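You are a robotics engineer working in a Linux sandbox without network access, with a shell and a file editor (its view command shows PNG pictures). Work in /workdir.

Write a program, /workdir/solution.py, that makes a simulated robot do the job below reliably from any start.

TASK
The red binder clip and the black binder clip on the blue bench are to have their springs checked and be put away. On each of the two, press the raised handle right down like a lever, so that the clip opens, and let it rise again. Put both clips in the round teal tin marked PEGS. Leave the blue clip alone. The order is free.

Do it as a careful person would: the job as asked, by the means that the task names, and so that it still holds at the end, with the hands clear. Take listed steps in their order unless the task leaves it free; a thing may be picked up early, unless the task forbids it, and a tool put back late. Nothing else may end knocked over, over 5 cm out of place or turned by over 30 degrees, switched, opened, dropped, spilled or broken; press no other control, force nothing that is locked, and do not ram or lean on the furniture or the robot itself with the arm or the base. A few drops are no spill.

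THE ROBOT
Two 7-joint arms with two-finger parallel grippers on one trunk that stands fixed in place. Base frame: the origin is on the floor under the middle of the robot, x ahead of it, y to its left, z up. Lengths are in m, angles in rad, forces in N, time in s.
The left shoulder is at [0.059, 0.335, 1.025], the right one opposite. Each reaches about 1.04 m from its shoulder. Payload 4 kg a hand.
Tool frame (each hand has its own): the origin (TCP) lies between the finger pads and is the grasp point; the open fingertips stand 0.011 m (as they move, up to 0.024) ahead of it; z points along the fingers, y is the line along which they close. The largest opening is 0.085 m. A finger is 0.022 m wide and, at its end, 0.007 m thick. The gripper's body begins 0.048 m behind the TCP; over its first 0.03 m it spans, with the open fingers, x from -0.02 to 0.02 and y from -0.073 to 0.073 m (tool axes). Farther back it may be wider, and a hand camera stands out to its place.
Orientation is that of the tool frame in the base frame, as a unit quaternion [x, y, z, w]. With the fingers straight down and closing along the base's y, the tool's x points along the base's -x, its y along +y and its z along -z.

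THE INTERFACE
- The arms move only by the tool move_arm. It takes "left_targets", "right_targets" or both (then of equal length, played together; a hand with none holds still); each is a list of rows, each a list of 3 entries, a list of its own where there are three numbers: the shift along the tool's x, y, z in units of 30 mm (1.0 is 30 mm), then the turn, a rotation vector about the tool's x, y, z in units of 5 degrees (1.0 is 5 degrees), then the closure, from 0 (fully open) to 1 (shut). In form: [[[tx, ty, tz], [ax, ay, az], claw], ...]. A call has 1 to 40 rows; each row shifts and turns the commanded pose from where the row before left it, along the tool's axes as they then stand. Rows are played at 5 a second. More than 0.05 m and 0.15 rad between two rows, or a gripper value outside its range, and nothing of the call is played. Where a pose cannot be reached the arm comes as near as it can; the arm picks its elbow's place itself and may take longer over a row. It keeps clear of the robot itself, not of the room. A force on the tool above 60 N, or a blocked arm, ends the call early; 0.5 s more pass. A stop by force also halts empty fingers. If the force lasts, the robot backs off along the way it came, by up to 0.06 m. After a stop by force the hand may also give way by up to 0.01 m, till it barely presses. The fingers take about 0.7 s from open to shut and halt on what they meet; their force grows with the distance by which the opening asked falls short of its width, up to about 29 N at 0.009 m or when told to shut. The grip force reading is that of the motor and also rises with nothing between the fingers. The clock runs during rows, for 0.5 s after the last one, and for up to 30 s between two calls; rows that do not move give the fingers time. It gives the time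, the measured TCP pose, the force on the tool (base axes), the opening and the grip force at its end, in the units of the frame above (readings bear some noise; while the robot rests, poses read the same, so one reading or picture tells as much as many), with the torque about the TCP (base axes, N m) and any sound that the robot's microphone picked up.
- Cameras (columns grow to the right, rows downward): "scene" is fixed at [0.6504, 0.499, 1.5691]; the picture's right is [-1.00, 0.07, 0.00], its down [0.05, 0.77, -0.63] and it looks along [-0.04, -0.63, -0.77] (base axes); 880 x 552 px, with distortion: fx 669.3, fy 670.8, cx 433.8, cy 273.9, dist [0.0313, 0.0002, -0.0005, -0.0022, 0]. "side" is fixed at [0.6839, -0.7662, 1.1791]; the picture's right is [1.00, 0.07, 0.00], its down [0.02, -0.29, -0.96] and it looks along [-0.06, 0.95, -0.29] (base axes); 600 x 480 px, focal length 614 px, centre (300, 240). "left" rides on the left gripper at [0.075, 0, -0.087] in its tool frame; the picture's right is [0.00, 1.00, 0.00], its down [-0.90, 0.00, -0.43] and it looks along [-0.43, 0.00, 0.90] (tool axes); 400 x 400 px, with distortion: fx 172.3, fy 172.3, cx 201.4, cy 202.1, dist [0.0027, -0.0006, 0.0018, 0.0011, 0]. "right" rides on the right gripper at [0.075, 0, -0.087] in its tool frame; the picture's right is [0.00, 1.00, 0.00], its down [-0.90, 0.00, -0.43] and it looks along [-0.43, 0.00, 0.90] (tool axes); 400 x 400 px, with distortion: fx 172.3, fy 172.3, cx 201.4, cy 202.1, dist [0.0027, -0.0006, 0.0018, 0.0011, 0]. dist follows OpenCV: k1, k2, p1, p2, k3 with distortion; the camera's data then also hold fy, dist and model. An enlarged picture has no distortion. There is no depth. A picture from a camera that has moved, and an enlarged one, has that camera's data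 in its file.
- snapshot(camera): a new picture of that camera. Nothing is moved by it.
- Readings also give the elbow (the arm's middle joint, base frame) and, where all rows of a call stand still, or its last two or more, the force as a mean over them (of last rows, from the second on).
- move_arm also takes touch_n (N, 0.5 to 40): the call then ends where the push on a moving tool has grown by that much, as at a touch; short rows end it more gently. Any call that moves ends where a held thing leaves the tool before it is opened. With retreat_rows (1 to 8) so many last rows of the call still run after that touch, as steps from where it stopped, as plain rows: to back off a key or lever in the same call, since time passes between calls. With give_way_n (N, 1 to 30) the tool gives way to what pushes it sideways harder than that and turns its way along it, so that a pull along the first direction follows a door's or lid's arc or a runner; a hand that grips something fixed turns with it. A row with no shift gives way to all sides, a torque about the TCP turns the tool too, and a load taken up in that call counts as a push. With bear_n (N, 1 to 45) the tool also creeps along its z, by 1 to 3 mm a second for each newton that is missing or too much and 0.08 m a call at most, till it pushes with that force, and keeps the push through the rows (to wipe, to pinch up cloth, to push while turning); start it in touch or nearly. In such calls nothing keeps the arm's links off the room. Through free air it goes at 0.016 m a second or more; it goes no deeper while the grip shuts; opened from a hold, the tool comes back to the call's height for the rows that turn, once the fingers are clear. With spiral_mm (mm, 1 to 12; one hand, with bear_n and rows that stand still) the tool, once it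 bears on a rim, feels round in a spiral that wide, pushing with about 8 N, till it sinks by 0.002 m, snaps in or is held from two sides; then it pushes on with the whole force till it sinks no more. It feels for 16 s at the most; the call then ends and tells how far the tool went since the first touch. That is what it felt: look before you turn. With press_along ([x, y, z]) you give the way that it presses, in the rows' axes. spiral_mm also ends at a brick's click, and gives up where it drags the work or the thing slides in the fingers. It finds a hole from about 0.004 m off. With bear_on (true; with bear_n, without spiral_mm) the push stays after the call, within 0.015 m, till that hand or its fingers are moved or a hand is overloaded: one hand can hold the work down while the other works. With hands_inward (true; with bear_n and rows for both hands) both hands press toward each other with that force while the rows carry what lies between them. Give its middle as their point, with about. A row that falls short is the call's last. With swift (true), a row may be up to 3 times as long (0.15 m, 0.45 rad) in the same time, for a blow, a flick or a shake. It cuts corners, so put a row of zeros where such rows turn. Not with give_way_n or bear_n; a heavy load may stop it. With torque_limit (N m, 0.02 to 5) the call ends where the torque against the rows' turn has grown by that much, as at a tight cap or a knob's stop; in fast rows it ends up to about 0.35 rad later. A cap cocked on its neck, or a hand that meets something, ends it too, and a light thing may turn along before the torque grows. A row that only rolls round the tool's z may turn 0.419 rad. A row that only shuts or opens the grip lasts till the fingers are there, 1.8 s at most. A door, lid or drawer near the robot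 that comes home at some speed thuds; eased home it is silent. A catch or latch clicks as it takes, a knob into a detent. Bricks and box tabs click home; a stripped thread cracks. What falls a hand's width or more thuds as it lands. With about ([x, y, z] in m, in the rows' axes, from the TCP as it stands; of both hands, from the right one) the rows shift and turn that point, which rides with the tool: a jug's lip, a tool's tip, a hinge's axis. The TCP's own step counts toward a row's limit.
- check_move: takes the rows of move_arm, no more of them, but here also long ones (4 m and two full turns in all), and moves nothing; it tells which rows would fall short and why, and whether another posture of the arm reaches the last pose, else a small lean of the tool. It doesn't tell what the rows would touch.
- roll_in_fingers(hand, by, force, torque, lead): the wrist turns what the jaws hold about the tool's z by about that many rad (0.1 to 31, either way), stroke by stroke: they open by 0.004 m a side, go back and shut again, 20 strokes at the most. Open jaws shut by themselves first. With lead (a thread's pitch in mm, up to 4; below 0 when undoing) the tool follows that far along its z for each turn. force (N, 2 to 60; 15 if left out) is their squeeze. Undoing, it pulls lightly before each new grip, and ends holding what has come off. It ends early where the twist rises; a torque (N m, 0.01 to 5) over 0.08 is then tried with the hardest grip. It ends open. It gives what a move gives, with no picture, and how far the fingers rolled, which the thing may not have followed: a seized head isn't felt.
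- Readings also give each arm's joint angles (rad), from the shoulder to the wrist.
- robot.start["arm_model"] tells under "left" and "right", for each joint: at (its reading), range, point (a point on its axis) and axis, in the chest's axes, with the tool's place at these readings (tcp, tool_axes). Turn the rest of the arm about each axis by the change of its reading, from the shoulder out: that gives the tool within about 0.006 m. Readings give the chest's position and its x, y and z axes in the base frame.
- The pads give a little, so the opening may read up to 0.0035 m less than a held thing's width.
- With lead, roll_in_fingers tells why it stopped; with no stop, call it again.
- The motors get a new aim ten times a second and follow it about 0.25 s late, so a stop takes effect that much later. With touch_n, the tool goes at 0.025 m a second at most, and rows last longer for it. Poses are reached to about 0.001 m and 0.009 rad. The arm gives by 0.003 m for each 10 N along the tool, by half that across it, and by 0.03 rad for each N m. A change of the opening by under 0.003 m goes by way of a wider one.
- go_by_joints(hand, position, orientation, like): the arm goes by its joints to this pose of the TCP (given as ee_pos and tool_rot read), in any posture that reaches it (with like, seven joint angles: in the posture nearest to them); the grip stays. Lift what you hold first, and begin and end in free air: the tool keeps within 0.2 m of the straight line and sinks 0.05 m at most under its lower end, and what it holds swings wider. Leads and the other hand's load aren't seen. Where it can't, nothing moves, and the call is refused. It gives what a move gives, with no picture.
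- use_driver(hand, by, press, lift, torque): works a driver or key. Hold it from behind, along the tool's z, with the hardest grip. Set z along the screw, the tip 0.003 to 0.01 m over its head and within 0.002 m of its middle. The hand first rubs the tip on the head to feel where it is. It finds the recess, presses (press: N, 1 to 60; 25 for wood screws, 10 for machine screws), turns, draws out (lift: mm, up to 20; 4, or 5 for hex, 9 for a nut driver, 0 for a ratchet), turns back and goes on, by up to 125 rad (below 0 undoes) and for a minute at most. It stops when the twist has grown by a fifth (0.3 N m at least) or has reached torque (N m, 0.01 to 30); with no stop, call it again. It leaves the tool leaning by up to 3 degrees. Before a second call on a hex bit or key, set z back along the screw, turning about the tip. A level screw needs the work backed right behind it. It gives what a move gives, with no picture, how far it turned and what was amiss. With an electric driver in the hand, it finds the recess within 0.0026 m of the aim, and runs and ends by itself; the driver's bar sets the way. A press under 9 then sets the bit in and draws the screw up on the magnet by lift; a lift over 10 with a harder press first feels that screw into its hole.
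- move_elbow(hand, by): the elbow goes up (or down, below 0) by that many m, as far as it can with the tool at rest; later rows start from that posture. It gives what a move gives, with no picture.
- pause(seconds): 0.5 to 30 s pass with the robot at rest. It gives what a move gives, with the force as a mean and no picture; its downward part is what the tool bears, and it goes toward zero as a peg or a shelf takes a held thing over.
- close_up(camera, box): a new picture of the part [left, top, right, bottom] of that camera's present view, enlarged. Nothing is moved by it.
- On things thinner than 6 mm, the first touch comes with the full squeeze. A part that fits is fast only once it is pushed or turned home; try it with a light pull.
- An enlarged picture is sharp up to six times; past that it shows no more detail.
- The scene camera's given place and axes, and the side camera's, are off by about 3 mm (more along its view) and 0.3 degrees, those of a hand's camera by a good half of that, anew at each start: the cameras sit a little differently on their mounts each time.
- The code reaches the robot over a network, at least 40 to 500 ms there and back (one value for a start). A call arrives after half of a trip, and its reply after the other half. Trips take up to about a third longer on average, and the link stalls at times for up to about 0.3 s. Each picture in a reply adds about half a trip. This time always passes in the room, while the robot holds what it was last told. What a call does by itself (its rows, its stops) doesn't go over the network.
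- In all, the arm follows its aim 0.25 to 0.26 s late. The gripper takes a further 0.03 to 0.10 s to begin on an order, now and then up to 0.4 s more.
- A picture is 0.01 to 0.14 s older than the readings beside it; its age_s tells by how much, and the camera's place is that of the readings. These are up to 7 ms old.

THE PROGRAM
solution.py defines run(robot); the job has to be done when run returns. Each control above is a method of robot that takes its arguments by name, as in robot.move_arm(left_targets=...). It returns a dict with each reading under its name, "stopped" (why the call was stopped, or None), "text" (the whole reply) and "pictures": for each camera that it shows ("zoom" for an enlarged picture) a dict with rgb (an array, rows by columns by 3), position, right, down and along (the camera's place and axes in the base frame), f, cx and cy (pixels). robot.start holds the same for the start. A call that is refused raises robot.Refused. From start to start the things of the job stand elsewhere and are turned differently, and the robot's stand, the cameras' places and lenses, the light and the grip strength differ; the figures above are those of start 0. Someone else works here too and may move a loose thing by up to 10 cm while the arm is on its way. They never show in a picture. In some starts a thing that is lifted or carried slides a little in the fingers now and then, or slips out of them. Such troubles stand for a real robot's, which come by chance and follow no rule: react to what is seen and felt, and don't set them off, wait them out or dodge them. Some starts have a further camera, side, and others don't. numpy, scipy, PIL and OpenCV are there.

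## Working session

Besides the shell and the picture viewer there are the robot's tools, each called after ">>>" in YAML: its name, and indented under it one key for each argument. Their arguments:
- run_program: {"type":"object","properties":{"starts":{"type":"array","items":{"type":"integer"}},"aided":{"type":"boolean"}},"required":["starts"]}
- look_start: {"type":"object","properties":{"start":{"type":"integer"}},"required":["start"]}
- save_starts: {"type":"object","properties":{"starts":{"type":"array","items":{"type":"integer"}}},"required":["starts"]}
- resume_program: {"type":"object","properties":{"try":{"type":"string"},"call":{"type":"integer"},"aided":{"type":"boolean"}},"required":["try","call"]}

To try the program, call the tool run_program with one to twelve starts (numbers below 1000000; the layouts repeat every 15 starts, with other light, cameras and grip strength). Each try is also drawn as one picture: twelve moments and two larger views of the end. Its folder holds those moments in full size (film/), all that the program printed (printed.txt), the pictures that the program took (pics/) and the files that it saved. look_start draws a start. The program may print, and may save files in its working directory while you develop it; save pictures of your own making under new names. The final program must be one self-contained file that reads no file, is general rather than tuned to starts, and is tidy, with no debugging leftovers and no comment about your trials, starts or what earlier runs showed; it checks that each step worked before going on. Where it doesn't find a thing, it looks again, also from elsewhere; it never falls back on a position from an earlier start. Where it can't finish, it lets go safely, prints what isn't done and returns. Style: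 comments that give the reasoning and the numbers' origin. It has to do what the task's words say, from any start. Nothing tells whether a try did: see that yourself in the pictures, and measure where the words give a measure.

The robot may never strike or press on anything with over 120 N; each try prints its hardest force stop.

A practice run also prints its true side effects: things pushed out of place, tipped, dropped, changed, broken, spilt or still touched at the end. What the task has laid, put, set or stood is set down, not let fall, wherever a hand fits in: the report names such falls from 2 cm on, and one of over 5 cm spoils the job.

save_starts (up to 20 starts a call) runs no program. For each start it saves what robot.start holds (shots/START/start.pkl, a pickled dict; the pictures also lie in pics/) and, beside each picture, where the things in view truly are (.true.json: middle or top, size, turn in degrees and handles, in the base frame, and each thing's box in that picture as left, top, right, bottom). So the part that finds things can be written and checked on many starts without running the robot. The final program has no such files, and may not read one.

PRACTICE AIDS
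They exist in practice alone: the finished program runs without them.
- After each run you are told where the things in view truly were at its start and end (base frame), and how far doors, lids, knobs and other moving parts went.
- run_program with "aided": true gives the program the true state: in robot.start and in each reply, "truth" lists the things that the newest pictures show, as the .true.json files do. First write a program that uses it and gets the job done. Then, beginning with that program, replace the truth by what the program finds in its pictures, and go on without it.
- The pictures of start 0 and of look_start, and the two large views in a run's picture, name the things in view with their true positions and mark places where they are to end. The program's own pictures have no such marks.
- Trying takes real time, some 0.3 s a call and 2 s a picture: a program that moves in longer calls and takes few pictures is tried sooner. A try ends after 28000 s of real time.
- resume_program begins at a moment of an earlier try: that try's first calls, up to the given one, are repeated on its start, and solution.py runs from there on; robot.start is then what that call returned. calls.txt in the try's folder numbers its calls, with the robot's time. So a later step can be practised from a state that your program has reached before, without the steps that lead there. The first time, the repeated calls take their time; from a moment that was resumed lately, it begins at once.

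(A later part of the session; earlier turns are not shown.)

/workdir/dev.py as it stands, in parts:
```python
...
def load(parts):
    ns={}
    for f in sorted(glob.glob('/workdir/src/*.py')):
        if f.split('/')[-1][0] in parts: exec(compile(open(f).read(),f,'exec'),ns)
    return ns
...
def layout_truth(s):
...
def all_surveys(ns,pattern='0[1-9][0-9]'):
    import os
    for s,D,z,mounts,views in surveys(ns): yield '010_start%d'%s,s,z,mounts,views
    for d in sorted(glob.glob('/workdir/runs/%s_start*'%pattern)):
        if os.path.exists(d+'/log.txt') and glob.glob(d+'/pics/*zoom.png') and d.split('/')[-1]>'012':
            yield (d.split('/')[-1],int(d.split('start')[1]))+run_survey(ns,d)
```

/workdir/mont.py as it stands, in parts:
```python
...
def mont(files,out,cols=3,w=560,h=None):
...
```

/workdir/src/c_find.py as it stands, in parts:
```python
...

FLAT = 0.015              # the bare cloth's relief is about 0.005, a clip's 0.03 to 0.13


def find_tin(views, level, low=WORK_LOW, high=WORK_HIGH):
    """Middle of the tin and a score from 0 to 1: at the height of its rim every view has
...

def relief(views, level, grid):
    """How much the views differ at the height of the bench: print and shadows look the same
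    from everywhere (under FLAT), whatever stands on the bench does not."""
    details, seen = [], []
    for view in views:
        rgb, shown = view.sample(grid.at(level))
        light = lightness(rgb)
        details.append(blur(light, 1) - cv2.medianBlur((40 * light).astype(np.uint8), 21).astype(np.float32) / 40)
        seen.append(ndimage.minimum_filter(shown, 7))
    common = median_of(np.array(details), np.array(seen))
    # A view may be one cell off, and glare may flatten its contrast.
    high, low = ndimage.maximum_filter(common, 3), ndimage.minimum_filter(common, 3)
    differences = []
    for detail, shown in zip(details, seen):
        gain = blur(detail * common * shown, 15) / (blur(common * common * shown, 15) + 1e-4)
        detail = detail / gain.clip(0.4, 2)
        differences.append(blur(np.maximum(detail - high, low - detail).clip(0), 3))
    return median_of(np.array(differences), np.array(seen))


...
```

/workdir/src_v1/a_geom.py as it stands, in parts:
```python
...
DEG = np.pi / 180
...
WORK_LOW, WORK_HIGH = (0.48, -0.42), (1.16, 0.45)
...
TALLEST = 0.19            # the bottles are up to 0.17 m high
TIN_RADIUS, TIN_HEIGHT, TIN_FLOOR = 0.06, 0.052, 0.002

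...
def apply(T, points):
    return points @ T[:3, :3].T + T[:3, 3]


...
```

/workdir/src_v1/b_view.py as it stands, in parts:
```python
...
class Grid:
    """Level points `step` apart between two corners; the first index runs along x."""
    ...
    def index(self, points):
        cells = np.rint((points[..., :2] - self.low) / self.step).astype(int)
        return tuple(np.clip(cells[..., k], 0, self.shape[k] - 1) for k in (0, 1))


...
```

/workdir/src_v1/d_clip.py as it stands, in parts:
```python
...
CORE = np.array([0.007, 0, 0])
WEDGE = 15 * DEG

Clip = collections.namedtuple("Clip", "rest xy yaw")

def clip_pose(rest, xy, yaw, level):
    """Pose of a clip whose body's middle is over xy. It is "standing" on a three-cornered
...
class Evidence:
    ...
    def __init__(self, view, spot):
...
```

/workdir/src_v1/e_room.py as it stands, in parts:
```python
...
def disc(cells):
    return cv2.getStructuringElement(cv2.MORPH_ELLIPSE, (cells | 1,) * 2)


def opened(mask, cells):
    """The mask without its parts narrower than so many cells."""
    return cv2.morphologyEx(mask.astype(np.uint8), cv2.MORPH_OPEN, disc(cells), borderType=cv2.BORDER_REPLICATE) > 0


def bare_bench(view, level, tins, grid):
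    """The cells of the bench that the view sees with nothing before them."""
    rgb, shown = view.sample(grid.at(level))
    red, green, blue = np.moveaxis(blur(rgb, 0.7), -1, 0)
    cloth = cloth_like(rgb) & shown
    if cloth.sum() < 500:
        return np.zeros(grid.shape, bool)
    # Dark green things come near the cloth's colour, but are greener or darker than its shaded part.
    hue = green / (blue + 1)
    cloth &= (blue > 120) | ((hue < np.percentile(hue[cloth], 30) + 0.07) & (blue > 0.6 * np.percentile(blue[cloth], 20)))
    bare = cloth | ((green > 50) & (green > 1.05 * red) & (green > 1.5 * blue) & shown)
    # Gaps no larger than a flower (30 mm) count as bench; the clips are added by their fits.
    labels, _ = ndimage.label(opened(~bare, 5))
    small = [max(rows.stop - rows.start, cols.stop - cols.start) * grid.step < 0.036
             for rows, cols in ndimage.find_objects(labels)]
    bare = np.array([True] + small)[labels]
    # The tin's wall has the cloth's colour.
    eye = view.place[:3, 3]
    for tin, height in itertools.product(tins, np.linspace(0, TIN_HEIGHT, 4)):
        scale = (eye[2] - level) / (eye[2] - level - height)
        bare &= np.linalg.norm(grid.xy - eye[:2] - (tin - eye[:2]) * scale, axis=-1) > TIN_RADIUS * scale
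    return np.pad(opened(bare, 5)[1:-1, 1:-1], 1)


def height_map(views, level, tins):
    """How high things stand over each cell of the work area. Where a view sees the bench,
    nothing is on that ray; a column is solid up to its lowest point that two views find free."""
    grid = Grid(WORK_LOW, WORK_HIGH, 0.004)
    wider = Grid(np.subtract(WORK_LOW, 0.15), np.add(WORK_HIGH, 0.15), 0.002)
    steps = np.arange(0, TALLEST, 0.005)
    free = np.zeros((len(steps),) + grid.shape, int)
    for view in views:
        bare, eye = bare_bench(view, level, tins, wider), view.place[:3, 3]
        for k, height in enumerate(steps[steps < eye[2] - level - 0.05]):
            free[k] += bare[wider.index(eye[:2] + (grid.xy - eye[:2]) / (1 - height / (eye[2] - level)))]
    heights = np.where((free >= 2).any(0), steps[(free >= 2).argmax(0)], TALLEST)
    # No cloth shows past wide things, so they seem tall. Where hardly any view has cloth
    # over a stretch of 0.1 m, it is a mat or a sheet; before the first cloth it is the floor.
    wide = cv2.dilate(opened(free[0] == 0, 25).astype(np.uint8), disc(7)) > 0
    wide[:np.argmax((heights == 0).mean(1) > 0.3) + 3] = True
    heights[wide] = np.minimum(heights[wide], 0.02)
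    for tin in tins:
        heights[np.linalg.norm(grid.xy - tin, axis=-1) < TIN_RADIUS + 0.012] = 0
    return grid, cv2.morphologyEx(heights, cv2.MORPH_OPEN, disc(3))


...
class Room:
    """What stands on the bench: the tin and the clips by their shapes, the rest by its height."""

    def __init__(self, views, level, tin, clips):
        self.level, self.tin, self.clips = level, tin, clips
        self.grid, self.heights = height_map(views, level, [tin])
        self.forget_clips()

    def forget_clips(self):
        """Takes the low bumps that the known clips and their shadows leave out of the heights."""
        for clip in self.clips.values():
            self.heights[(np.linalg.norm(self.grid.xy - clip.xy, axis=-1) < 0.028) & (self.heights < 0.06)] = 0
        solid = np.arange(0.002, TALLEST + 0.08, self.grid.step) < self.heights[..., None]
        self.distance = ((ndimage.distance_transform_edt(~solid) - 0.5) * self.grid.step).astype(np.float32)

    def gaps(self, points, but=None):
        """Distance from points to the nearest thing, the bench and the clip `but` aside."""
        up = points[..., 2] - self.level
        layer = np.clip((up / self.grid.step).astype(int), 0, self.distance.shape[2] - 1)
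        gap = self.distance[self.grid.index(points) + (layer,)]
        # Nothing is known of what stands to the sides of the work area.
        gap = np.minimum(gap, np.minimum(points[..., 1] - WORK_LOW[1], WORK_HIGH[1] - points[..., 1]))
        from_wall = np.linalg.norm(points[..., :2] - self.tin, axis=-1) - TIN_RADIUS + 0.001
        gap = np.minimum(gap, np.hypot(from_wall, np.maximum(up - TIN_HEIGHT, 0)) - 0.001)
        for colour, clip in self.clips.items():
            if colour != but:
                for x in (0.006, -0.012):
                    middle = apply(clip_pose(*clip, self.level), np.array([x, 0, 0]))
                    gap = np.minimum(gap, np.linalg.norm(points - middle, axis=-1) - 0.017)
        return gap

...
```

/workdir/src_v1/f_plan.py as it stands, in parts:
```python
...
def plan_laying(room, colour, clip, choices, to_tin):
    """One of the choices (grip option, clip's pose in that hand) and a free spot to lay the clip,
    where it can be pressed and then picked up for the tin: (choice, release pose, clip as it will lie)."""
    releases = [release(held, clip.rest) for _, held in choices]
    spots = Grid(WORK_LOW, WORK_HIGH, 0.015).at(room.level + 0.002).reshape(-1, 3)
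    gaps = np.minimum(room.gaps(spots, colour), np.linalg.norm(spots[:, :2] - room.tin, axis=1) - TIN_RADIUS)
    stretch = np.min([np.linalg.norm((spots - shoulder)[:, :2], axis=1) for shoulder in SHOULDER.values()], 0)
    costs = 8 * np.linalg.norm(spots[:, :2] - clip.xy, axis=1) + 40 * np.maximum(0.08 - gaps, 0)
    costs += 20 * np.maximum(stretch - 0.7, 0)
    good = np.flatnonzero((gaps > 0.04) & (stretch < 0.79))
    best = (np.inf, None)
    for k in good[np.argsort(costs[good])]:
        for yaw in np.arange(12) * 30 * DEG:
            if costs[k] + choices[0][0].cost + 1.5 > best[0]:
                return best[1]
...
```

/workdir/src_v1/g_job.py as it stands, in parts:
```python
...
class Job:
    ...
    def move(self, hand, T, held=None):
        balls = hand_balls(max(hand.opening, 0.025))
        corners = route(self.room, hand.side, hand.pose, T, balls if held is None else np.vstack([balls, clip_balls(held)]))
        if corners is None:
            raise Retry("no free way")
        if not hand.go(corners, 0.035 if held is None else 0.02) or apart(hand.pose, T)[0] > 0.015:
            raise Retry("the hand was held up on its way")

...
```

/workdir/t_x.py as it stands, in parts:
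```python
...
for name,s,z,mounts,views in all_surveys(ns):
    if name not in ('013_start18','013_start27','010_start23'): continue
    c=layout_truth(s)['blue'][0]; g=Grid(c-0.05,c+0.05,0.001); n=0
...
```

View /workdir/pics/m1.png

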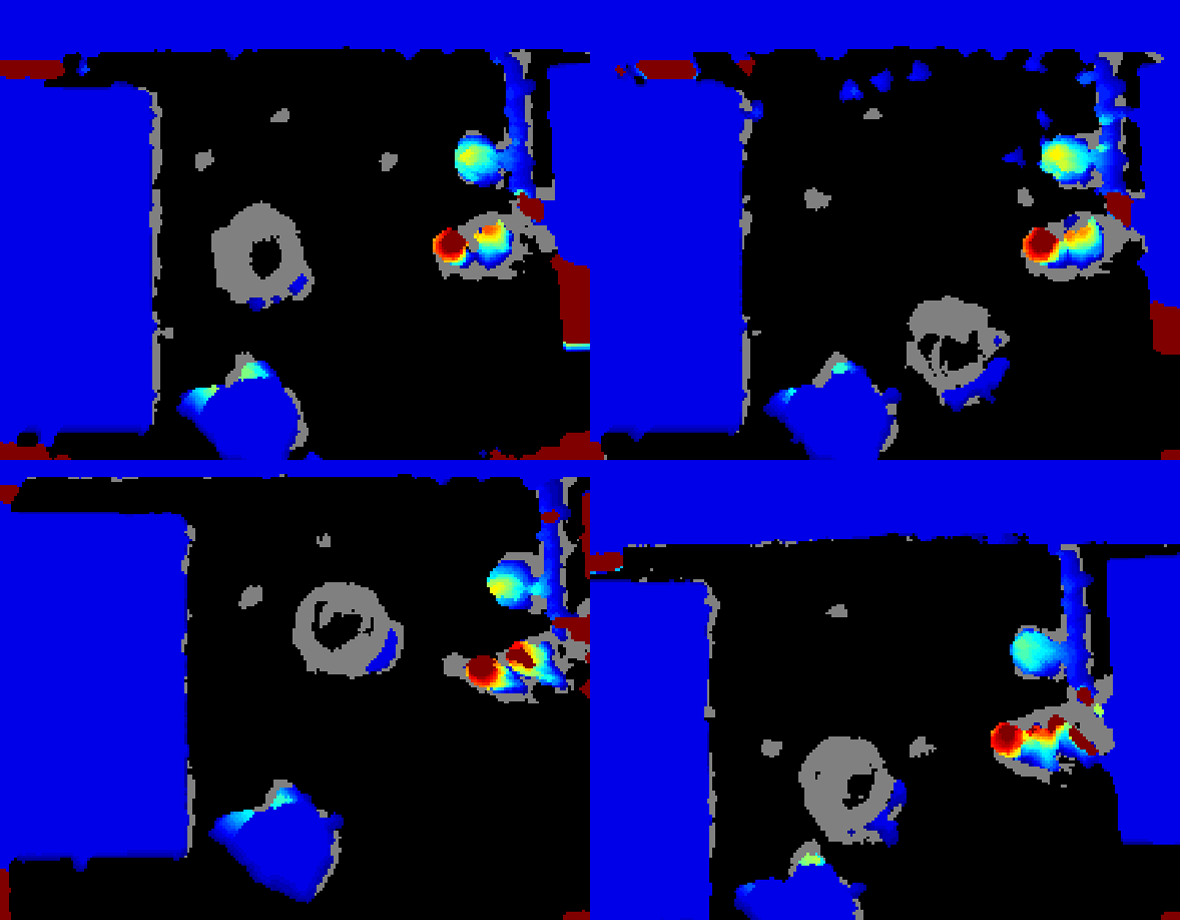

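```bash
cd /workdir; python3 - <<'E'
def sub(f,a,b):
    s=open(f).read(); assert s.count(a)==1,(f,a,s.count(a)); open(f,'w').write(s.replace(a,b))
sub('src/a_geom.py','0.06, 0.052, 0.002','0.06, 0.052, 0.004')
# relief on one fixed grid
sub('src/c_find.py','''0.03 to 0.13

''','''0.03 to 0.13
FINE = Grid(np.subtract(WORK_LOW, 0.03), np.add(WORK_HIGH, 0.03), 0.002)

''')
s=open('src/c_find.py').read()
a=s.index('def relief'); t=s[a:].replace('level, grid','level').replace('grid.','FINE.')
open('src/c_find.py','w').write(s[:a]+t)
f='src/e_room.py'
sub(f,'def height_map(views, level, tins):','def height_map(views, level, tin, rough):')
sub(f,'def bare_bench(view, level, tins, grid):','def bare_bench(view, level, tin, grid):')
sub(f,'    for tin, height in itertools.product(tins, np.linspace(0, TIN_HEIGHT, 4)):','    for height in np.linspace(0, TIN_HEIGHT, 4):')
sub(f,'bare_bench(view, level, tins, wider)','bare_bench(view, level, tin, wider)')
s=open(f).read()
a=s.index('    # No cloth shows past wide'); b=s.index('    return grid, cv2.morphologyEx')
s=s[:a]+'''    rough = rough[FINE.index(grid.xy)]
    # Glare hides the cloth too, but has no relief.
    heights[(ndimage.maximum_filter(rough, 9) < 2 * FLAT) & (heights < 0.06) & (free[0] > 0)] = 0
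    # No cloth shows past wide things, so they seem tall. Where no view has cloth over 0.1 m and
    # there is little relief, it is a mat or a sheet; before the first cloth it is the floor.
    low = (cv2.dilate(opened(free[0] == 0, 25).astype(np.uint8), disc(7)) > 0) & ~opened(rough > 3 * FLAT, 7)
    low[:np.argmax((heights == 0).mean(1) > 0.3) + 3] = True
    heights[low] = np.minimum(heights[low], 0.02)
    heights[np.linalg.norm(grid.xy - tin, axis=-1) < TIN_RADIUS + 0.012] = 0
'''+s[b:]
a=s.index('    def __init__(self, views, level, tin, clips)'); b=s.index('        solid = np.arange')
s=s[:a]+'''    def __init__(self, views, level, tin):
        self.level, self.tin, self.clips = level, tin, {}
        self.rough = relief(views, level)
        self.grid, self.heights = height_map(views, level, tin, self.rough)
        self.forget_clips()

    def forget_clips(self):
        """Takes the traces of the known clips out of the maps, since those are going to move."""
        for clip in self.clips.values():
            self.heights[(np.linalg.norm(self.grid.xy - clip.xy, axis=-1) < 0.028) & (self.heights < 0.06)] = 0
            self.rough[np.linalg.norm(FINE.xy - clip.xy, axis=-1) < 0.035] = 0
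        self.flat_around = ndimage.distance_transform_edt(self.rough < 2 * FLAT) * FINE.step
'''+s[b:]
open(f,'w').write(s)
sub(f,'''                for x in (0.006, -0.012):
                    middle = apply(clip_pose(*clip, self.level), np.array([x, 0, 0]))
                    gap = np.minimum(gap, np.linalg.norm(points - middle, axis=-1) - 0.017)
''','''                for middle in apply(clip_pose(*clip, self.level), BULK):
                    gap = np.minimum(gap, np.linalg.norm(points - middle, axis=-1) - BULK_RADIUS)
''')
sub('src/d_clip.py','''WEDGE = 15 * DEG
''','''WEDGE = 15 * DEG
BULK, BULK_RADIUS = np.array([[0.006, 0, 0], [-0.012, 0, 0]]), 0.017       # two balls that enclose it
''')
sub('src/f_plan.py','''    stretch = np.min([np.linalg''','''    gaps = np.minimum(gaps, room.flat_around[FINE.index(spots)] + 0.005)
    stretch = np.min([np.linalg''')
E
cat > t_blue.py <<'E'
from dev import *
from mont import mont
ns=load('abcde'); globals().update(ns)
ims=[]
for name,s,z,mounts,views in all_surveys(ns):
    if name not in ('013_start18','013_start27','010_start23','013_start22','010_start25','012_start16'): continue
    tr=layout_truth(s); room=Room(views,z,tr['tin'][0]); H=room.heights
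    im=cv2.applyColorMap(np.clip(H/0.19*255,0,255).astype(np.uint8),cv2.COLORMAP_JET); im[H==0]=0
    im[(H==0)&(room.rough[FINE.index(room.grid.xy)]>0.03)]=128
    ims.append(cv2.resize(im,None,fx=2,fy=2,interpolation=cv2.INTER_NEAREST))
mont(ims,'pics/m1.png',3,436,342)
E
python3 t_blue.py
```

```text
(no output)
```

View /workdir/pics/m1.png

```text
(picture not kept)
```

```bash
cd /workdir; ls src src_v1; diff <(cat src_v1/*.py) <(cat src/*.py) | grep -c '^[<>]'; grep -n "flat_around\|BULK\|TIN_FLOOR =" src/*.py | cut -c1-140; cat t_col.py | head -30; cat t_plan.py
```

```text
src:
a_geom.py
b_view.py
c_find.py
d_clip.py
e_room.py
f_plan.py
g_job.py

src_v1:
a_geom.py
b_view.py
c_find.py
d_clip.py
e_room.py
f_plan.py
g_job.py
121
src/a_geom.py:30:TIN_RADIUS, TIN_HEIGHT, TIN_FLOOR = 0.06, 0.052, 0.004
src/d_clip.py:13:BULK, BULK_RADIUS = np.array([[0.006, 0, 0], [-0.012, 0, 0]]), 0.017       # two balls that enclose it
src/e_room.py:116:        self.flat_around = ndimage.distance_transform_edt(self.rough < 2 * FLAT) * FINE.step
src/e_room.py:131:                for middle in apply(clip_pose(*clip, self.level), BULK):
src/e_room.py:132:                    gap = np.minimum(gap, np.linalg.norm(points - middle, axis=-1) - BULK_RADIUS)
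src/f_plan.py:123:    gaps = np.minimum(gaps, room.flat_around[FINE.index(spots)] + 0.005)
from dev import *
import os
ns=load('abcd'); globals().update(ns)
if not os.path.exists('cols.pkl'):
  R=[]
  for s,D in datasets():
    z,mounts,views=survey(ns,s,D)
    for col,side,T,pic,(b,h) in D['zoom']:
        v=View(side,pic,mounts[side]); yaw=b['yaw']*DEG
        c=np.array(b['centre'][:2])+(turn(yaw*UP)@[0.0062,-0.0042,0])[:2]
        sc,rest,xy,y=fit_clip([v],c,z,0.005); T=clip_pose(rest,xy,y,z)
        corners=v.project(apply(T,BODY))[0]
        mask=cv2.fillConvexPoly(np.zeros(v.rgb.shape[:2],np.uint8),np.rint(cv2.convexHull(corners.astype(np.float32))).astype(np.int32),1)>0
        rgb=blur(v.rgb,1.0); near=cv2.dilate(mask.astype(np.uint8),np.ones((81,81),np.uint8))>0
        R.append((s,col,side,rgb[mask],np.median(rgb[cloth_like(rgb)&near&~mask],0)))
  pickle.dump(R,open('cols.pkl','wb'))
R=pickle.load(open('cols.pkl','rb'))
def rng(f):
    return ' '.join('%s%s %.3f..%.3f'%(c,'S' if sc else 'H',min(v),max(v)) for c in ('black','blue','red') for sc in (0,1) for v in [[f(px,cl) for s,col,side,px,cl in R if col==c and (side=='scene')==sc]])
for p in (70,80,90,95):
    print(p,'b-g',rng(lambda px,cl:np.percentile((px[:,2]-px[:,1])/cl[2],p)))
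    print(p,'b/B-g/G',rng(lambda px,cl:np.percentile(px[:,2]/cl[2]-px[:,1]/cl[1],p)))
    print(p,'soft',rng(lambda px,cl:np.percentile((px[:,2]-px[:,1]*cl[2]/cl[1])/(px[:,2]+100),p)))
    print(p,'red',rng(lambda px,cl:np.percentile((px[:,0]-px[:,1])/(px[:,0]+px[:,1]+20),p)))
from dev import *
ns=load('abcdef'); globals().update(ns)
def truth_clips(D):
    out={}
    for tt in D['truth']:
        for col in ('red','black','blue'):
            hs=[t for t in tt or [] if t['name']==col+' binder clip handle']
            for h in hs:
                for b in tt:
                    if b['name']=='binder clip' and np.linalg.norm(np.subtract(b['centre'],h['centre']))<0.025:
                        yaw=b['yaw']*DEG; out[col]=Clip('standing',np.array(b['centre'][:2])+(turn(yaw*UP)@[0.0062,-0.0042,0])[:2],yaw)
    return out
def desc(side,T):
    tw,le=twist_and_lean(T); return f"{side[0]} {np.round(T[:3,3],3)} tw{tw/DEG:.0f} lean{np.round(le/DEG)}"
if __name__=='__main__':
  for s,D,z,mounts,views in surveys(ns,[int(a) for a in sys.argv[1:]]):
    t=time.time(); room=Room(views,z,tin_truth(D),truth_clips(D)); print('==',s,'room %.1f'%(time.time()-t))
    t=time.time(); P={side:tin_poses(room,side) for side in SHOULDER}; C=costs_to_tin(room,P,[]); t=time.time()-t
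    lying=Clip('lying',np.zeros(2),0); side=min(C,key=lambda k:C[k].min()); k=(C[side]+grips('lying')[1]).argmin(); held=in_hand(grips('lying')[0][k],lying,0)
    o=tin_options(room,'red',side,P[side],held,[]); print('  tin',k,'%.1f'%o[0].cost,desc(side,o[0].pose),'core h %.0f'%((apply(o[0].pose@held,CORE)[2]-z)*1000),'gap %.0f'%(1000*room.clearance(o[0].pose,hand_balls(LET_GO))),'%.1fs'%t)
    for col in ('red','black'):
        clip,choices=room.clips[col],{}
        for grip in grip_options(room,col,clip,stretch=STRETCH+0.005):
            held=in_hand(grip.pose,clip,room.level); choices.setdefault((grip.side,*np.round(held[:3,0],1)),(grip,held))
        t=time.time(); p=choices and plan_laying(room,col,clip,list(choices.values())[:8],C)
        if not p: print('  ',col,'NO PLAN',len(choices)); continue
        (g,held),T,l=p; print('  ',col,'%.1f'%g.cost,desc(g.side,g.pose),'gap %.0f'%(1000*room.clearance(g.pose,hand_balls(STRADDLE),col)),'->',np.round(l.xy,3),round(l.yaw/DEG),'pick %.1f'%grip_options(room,col,l,C)[0].cost,'%.1fs'%(time.time()-t))
```

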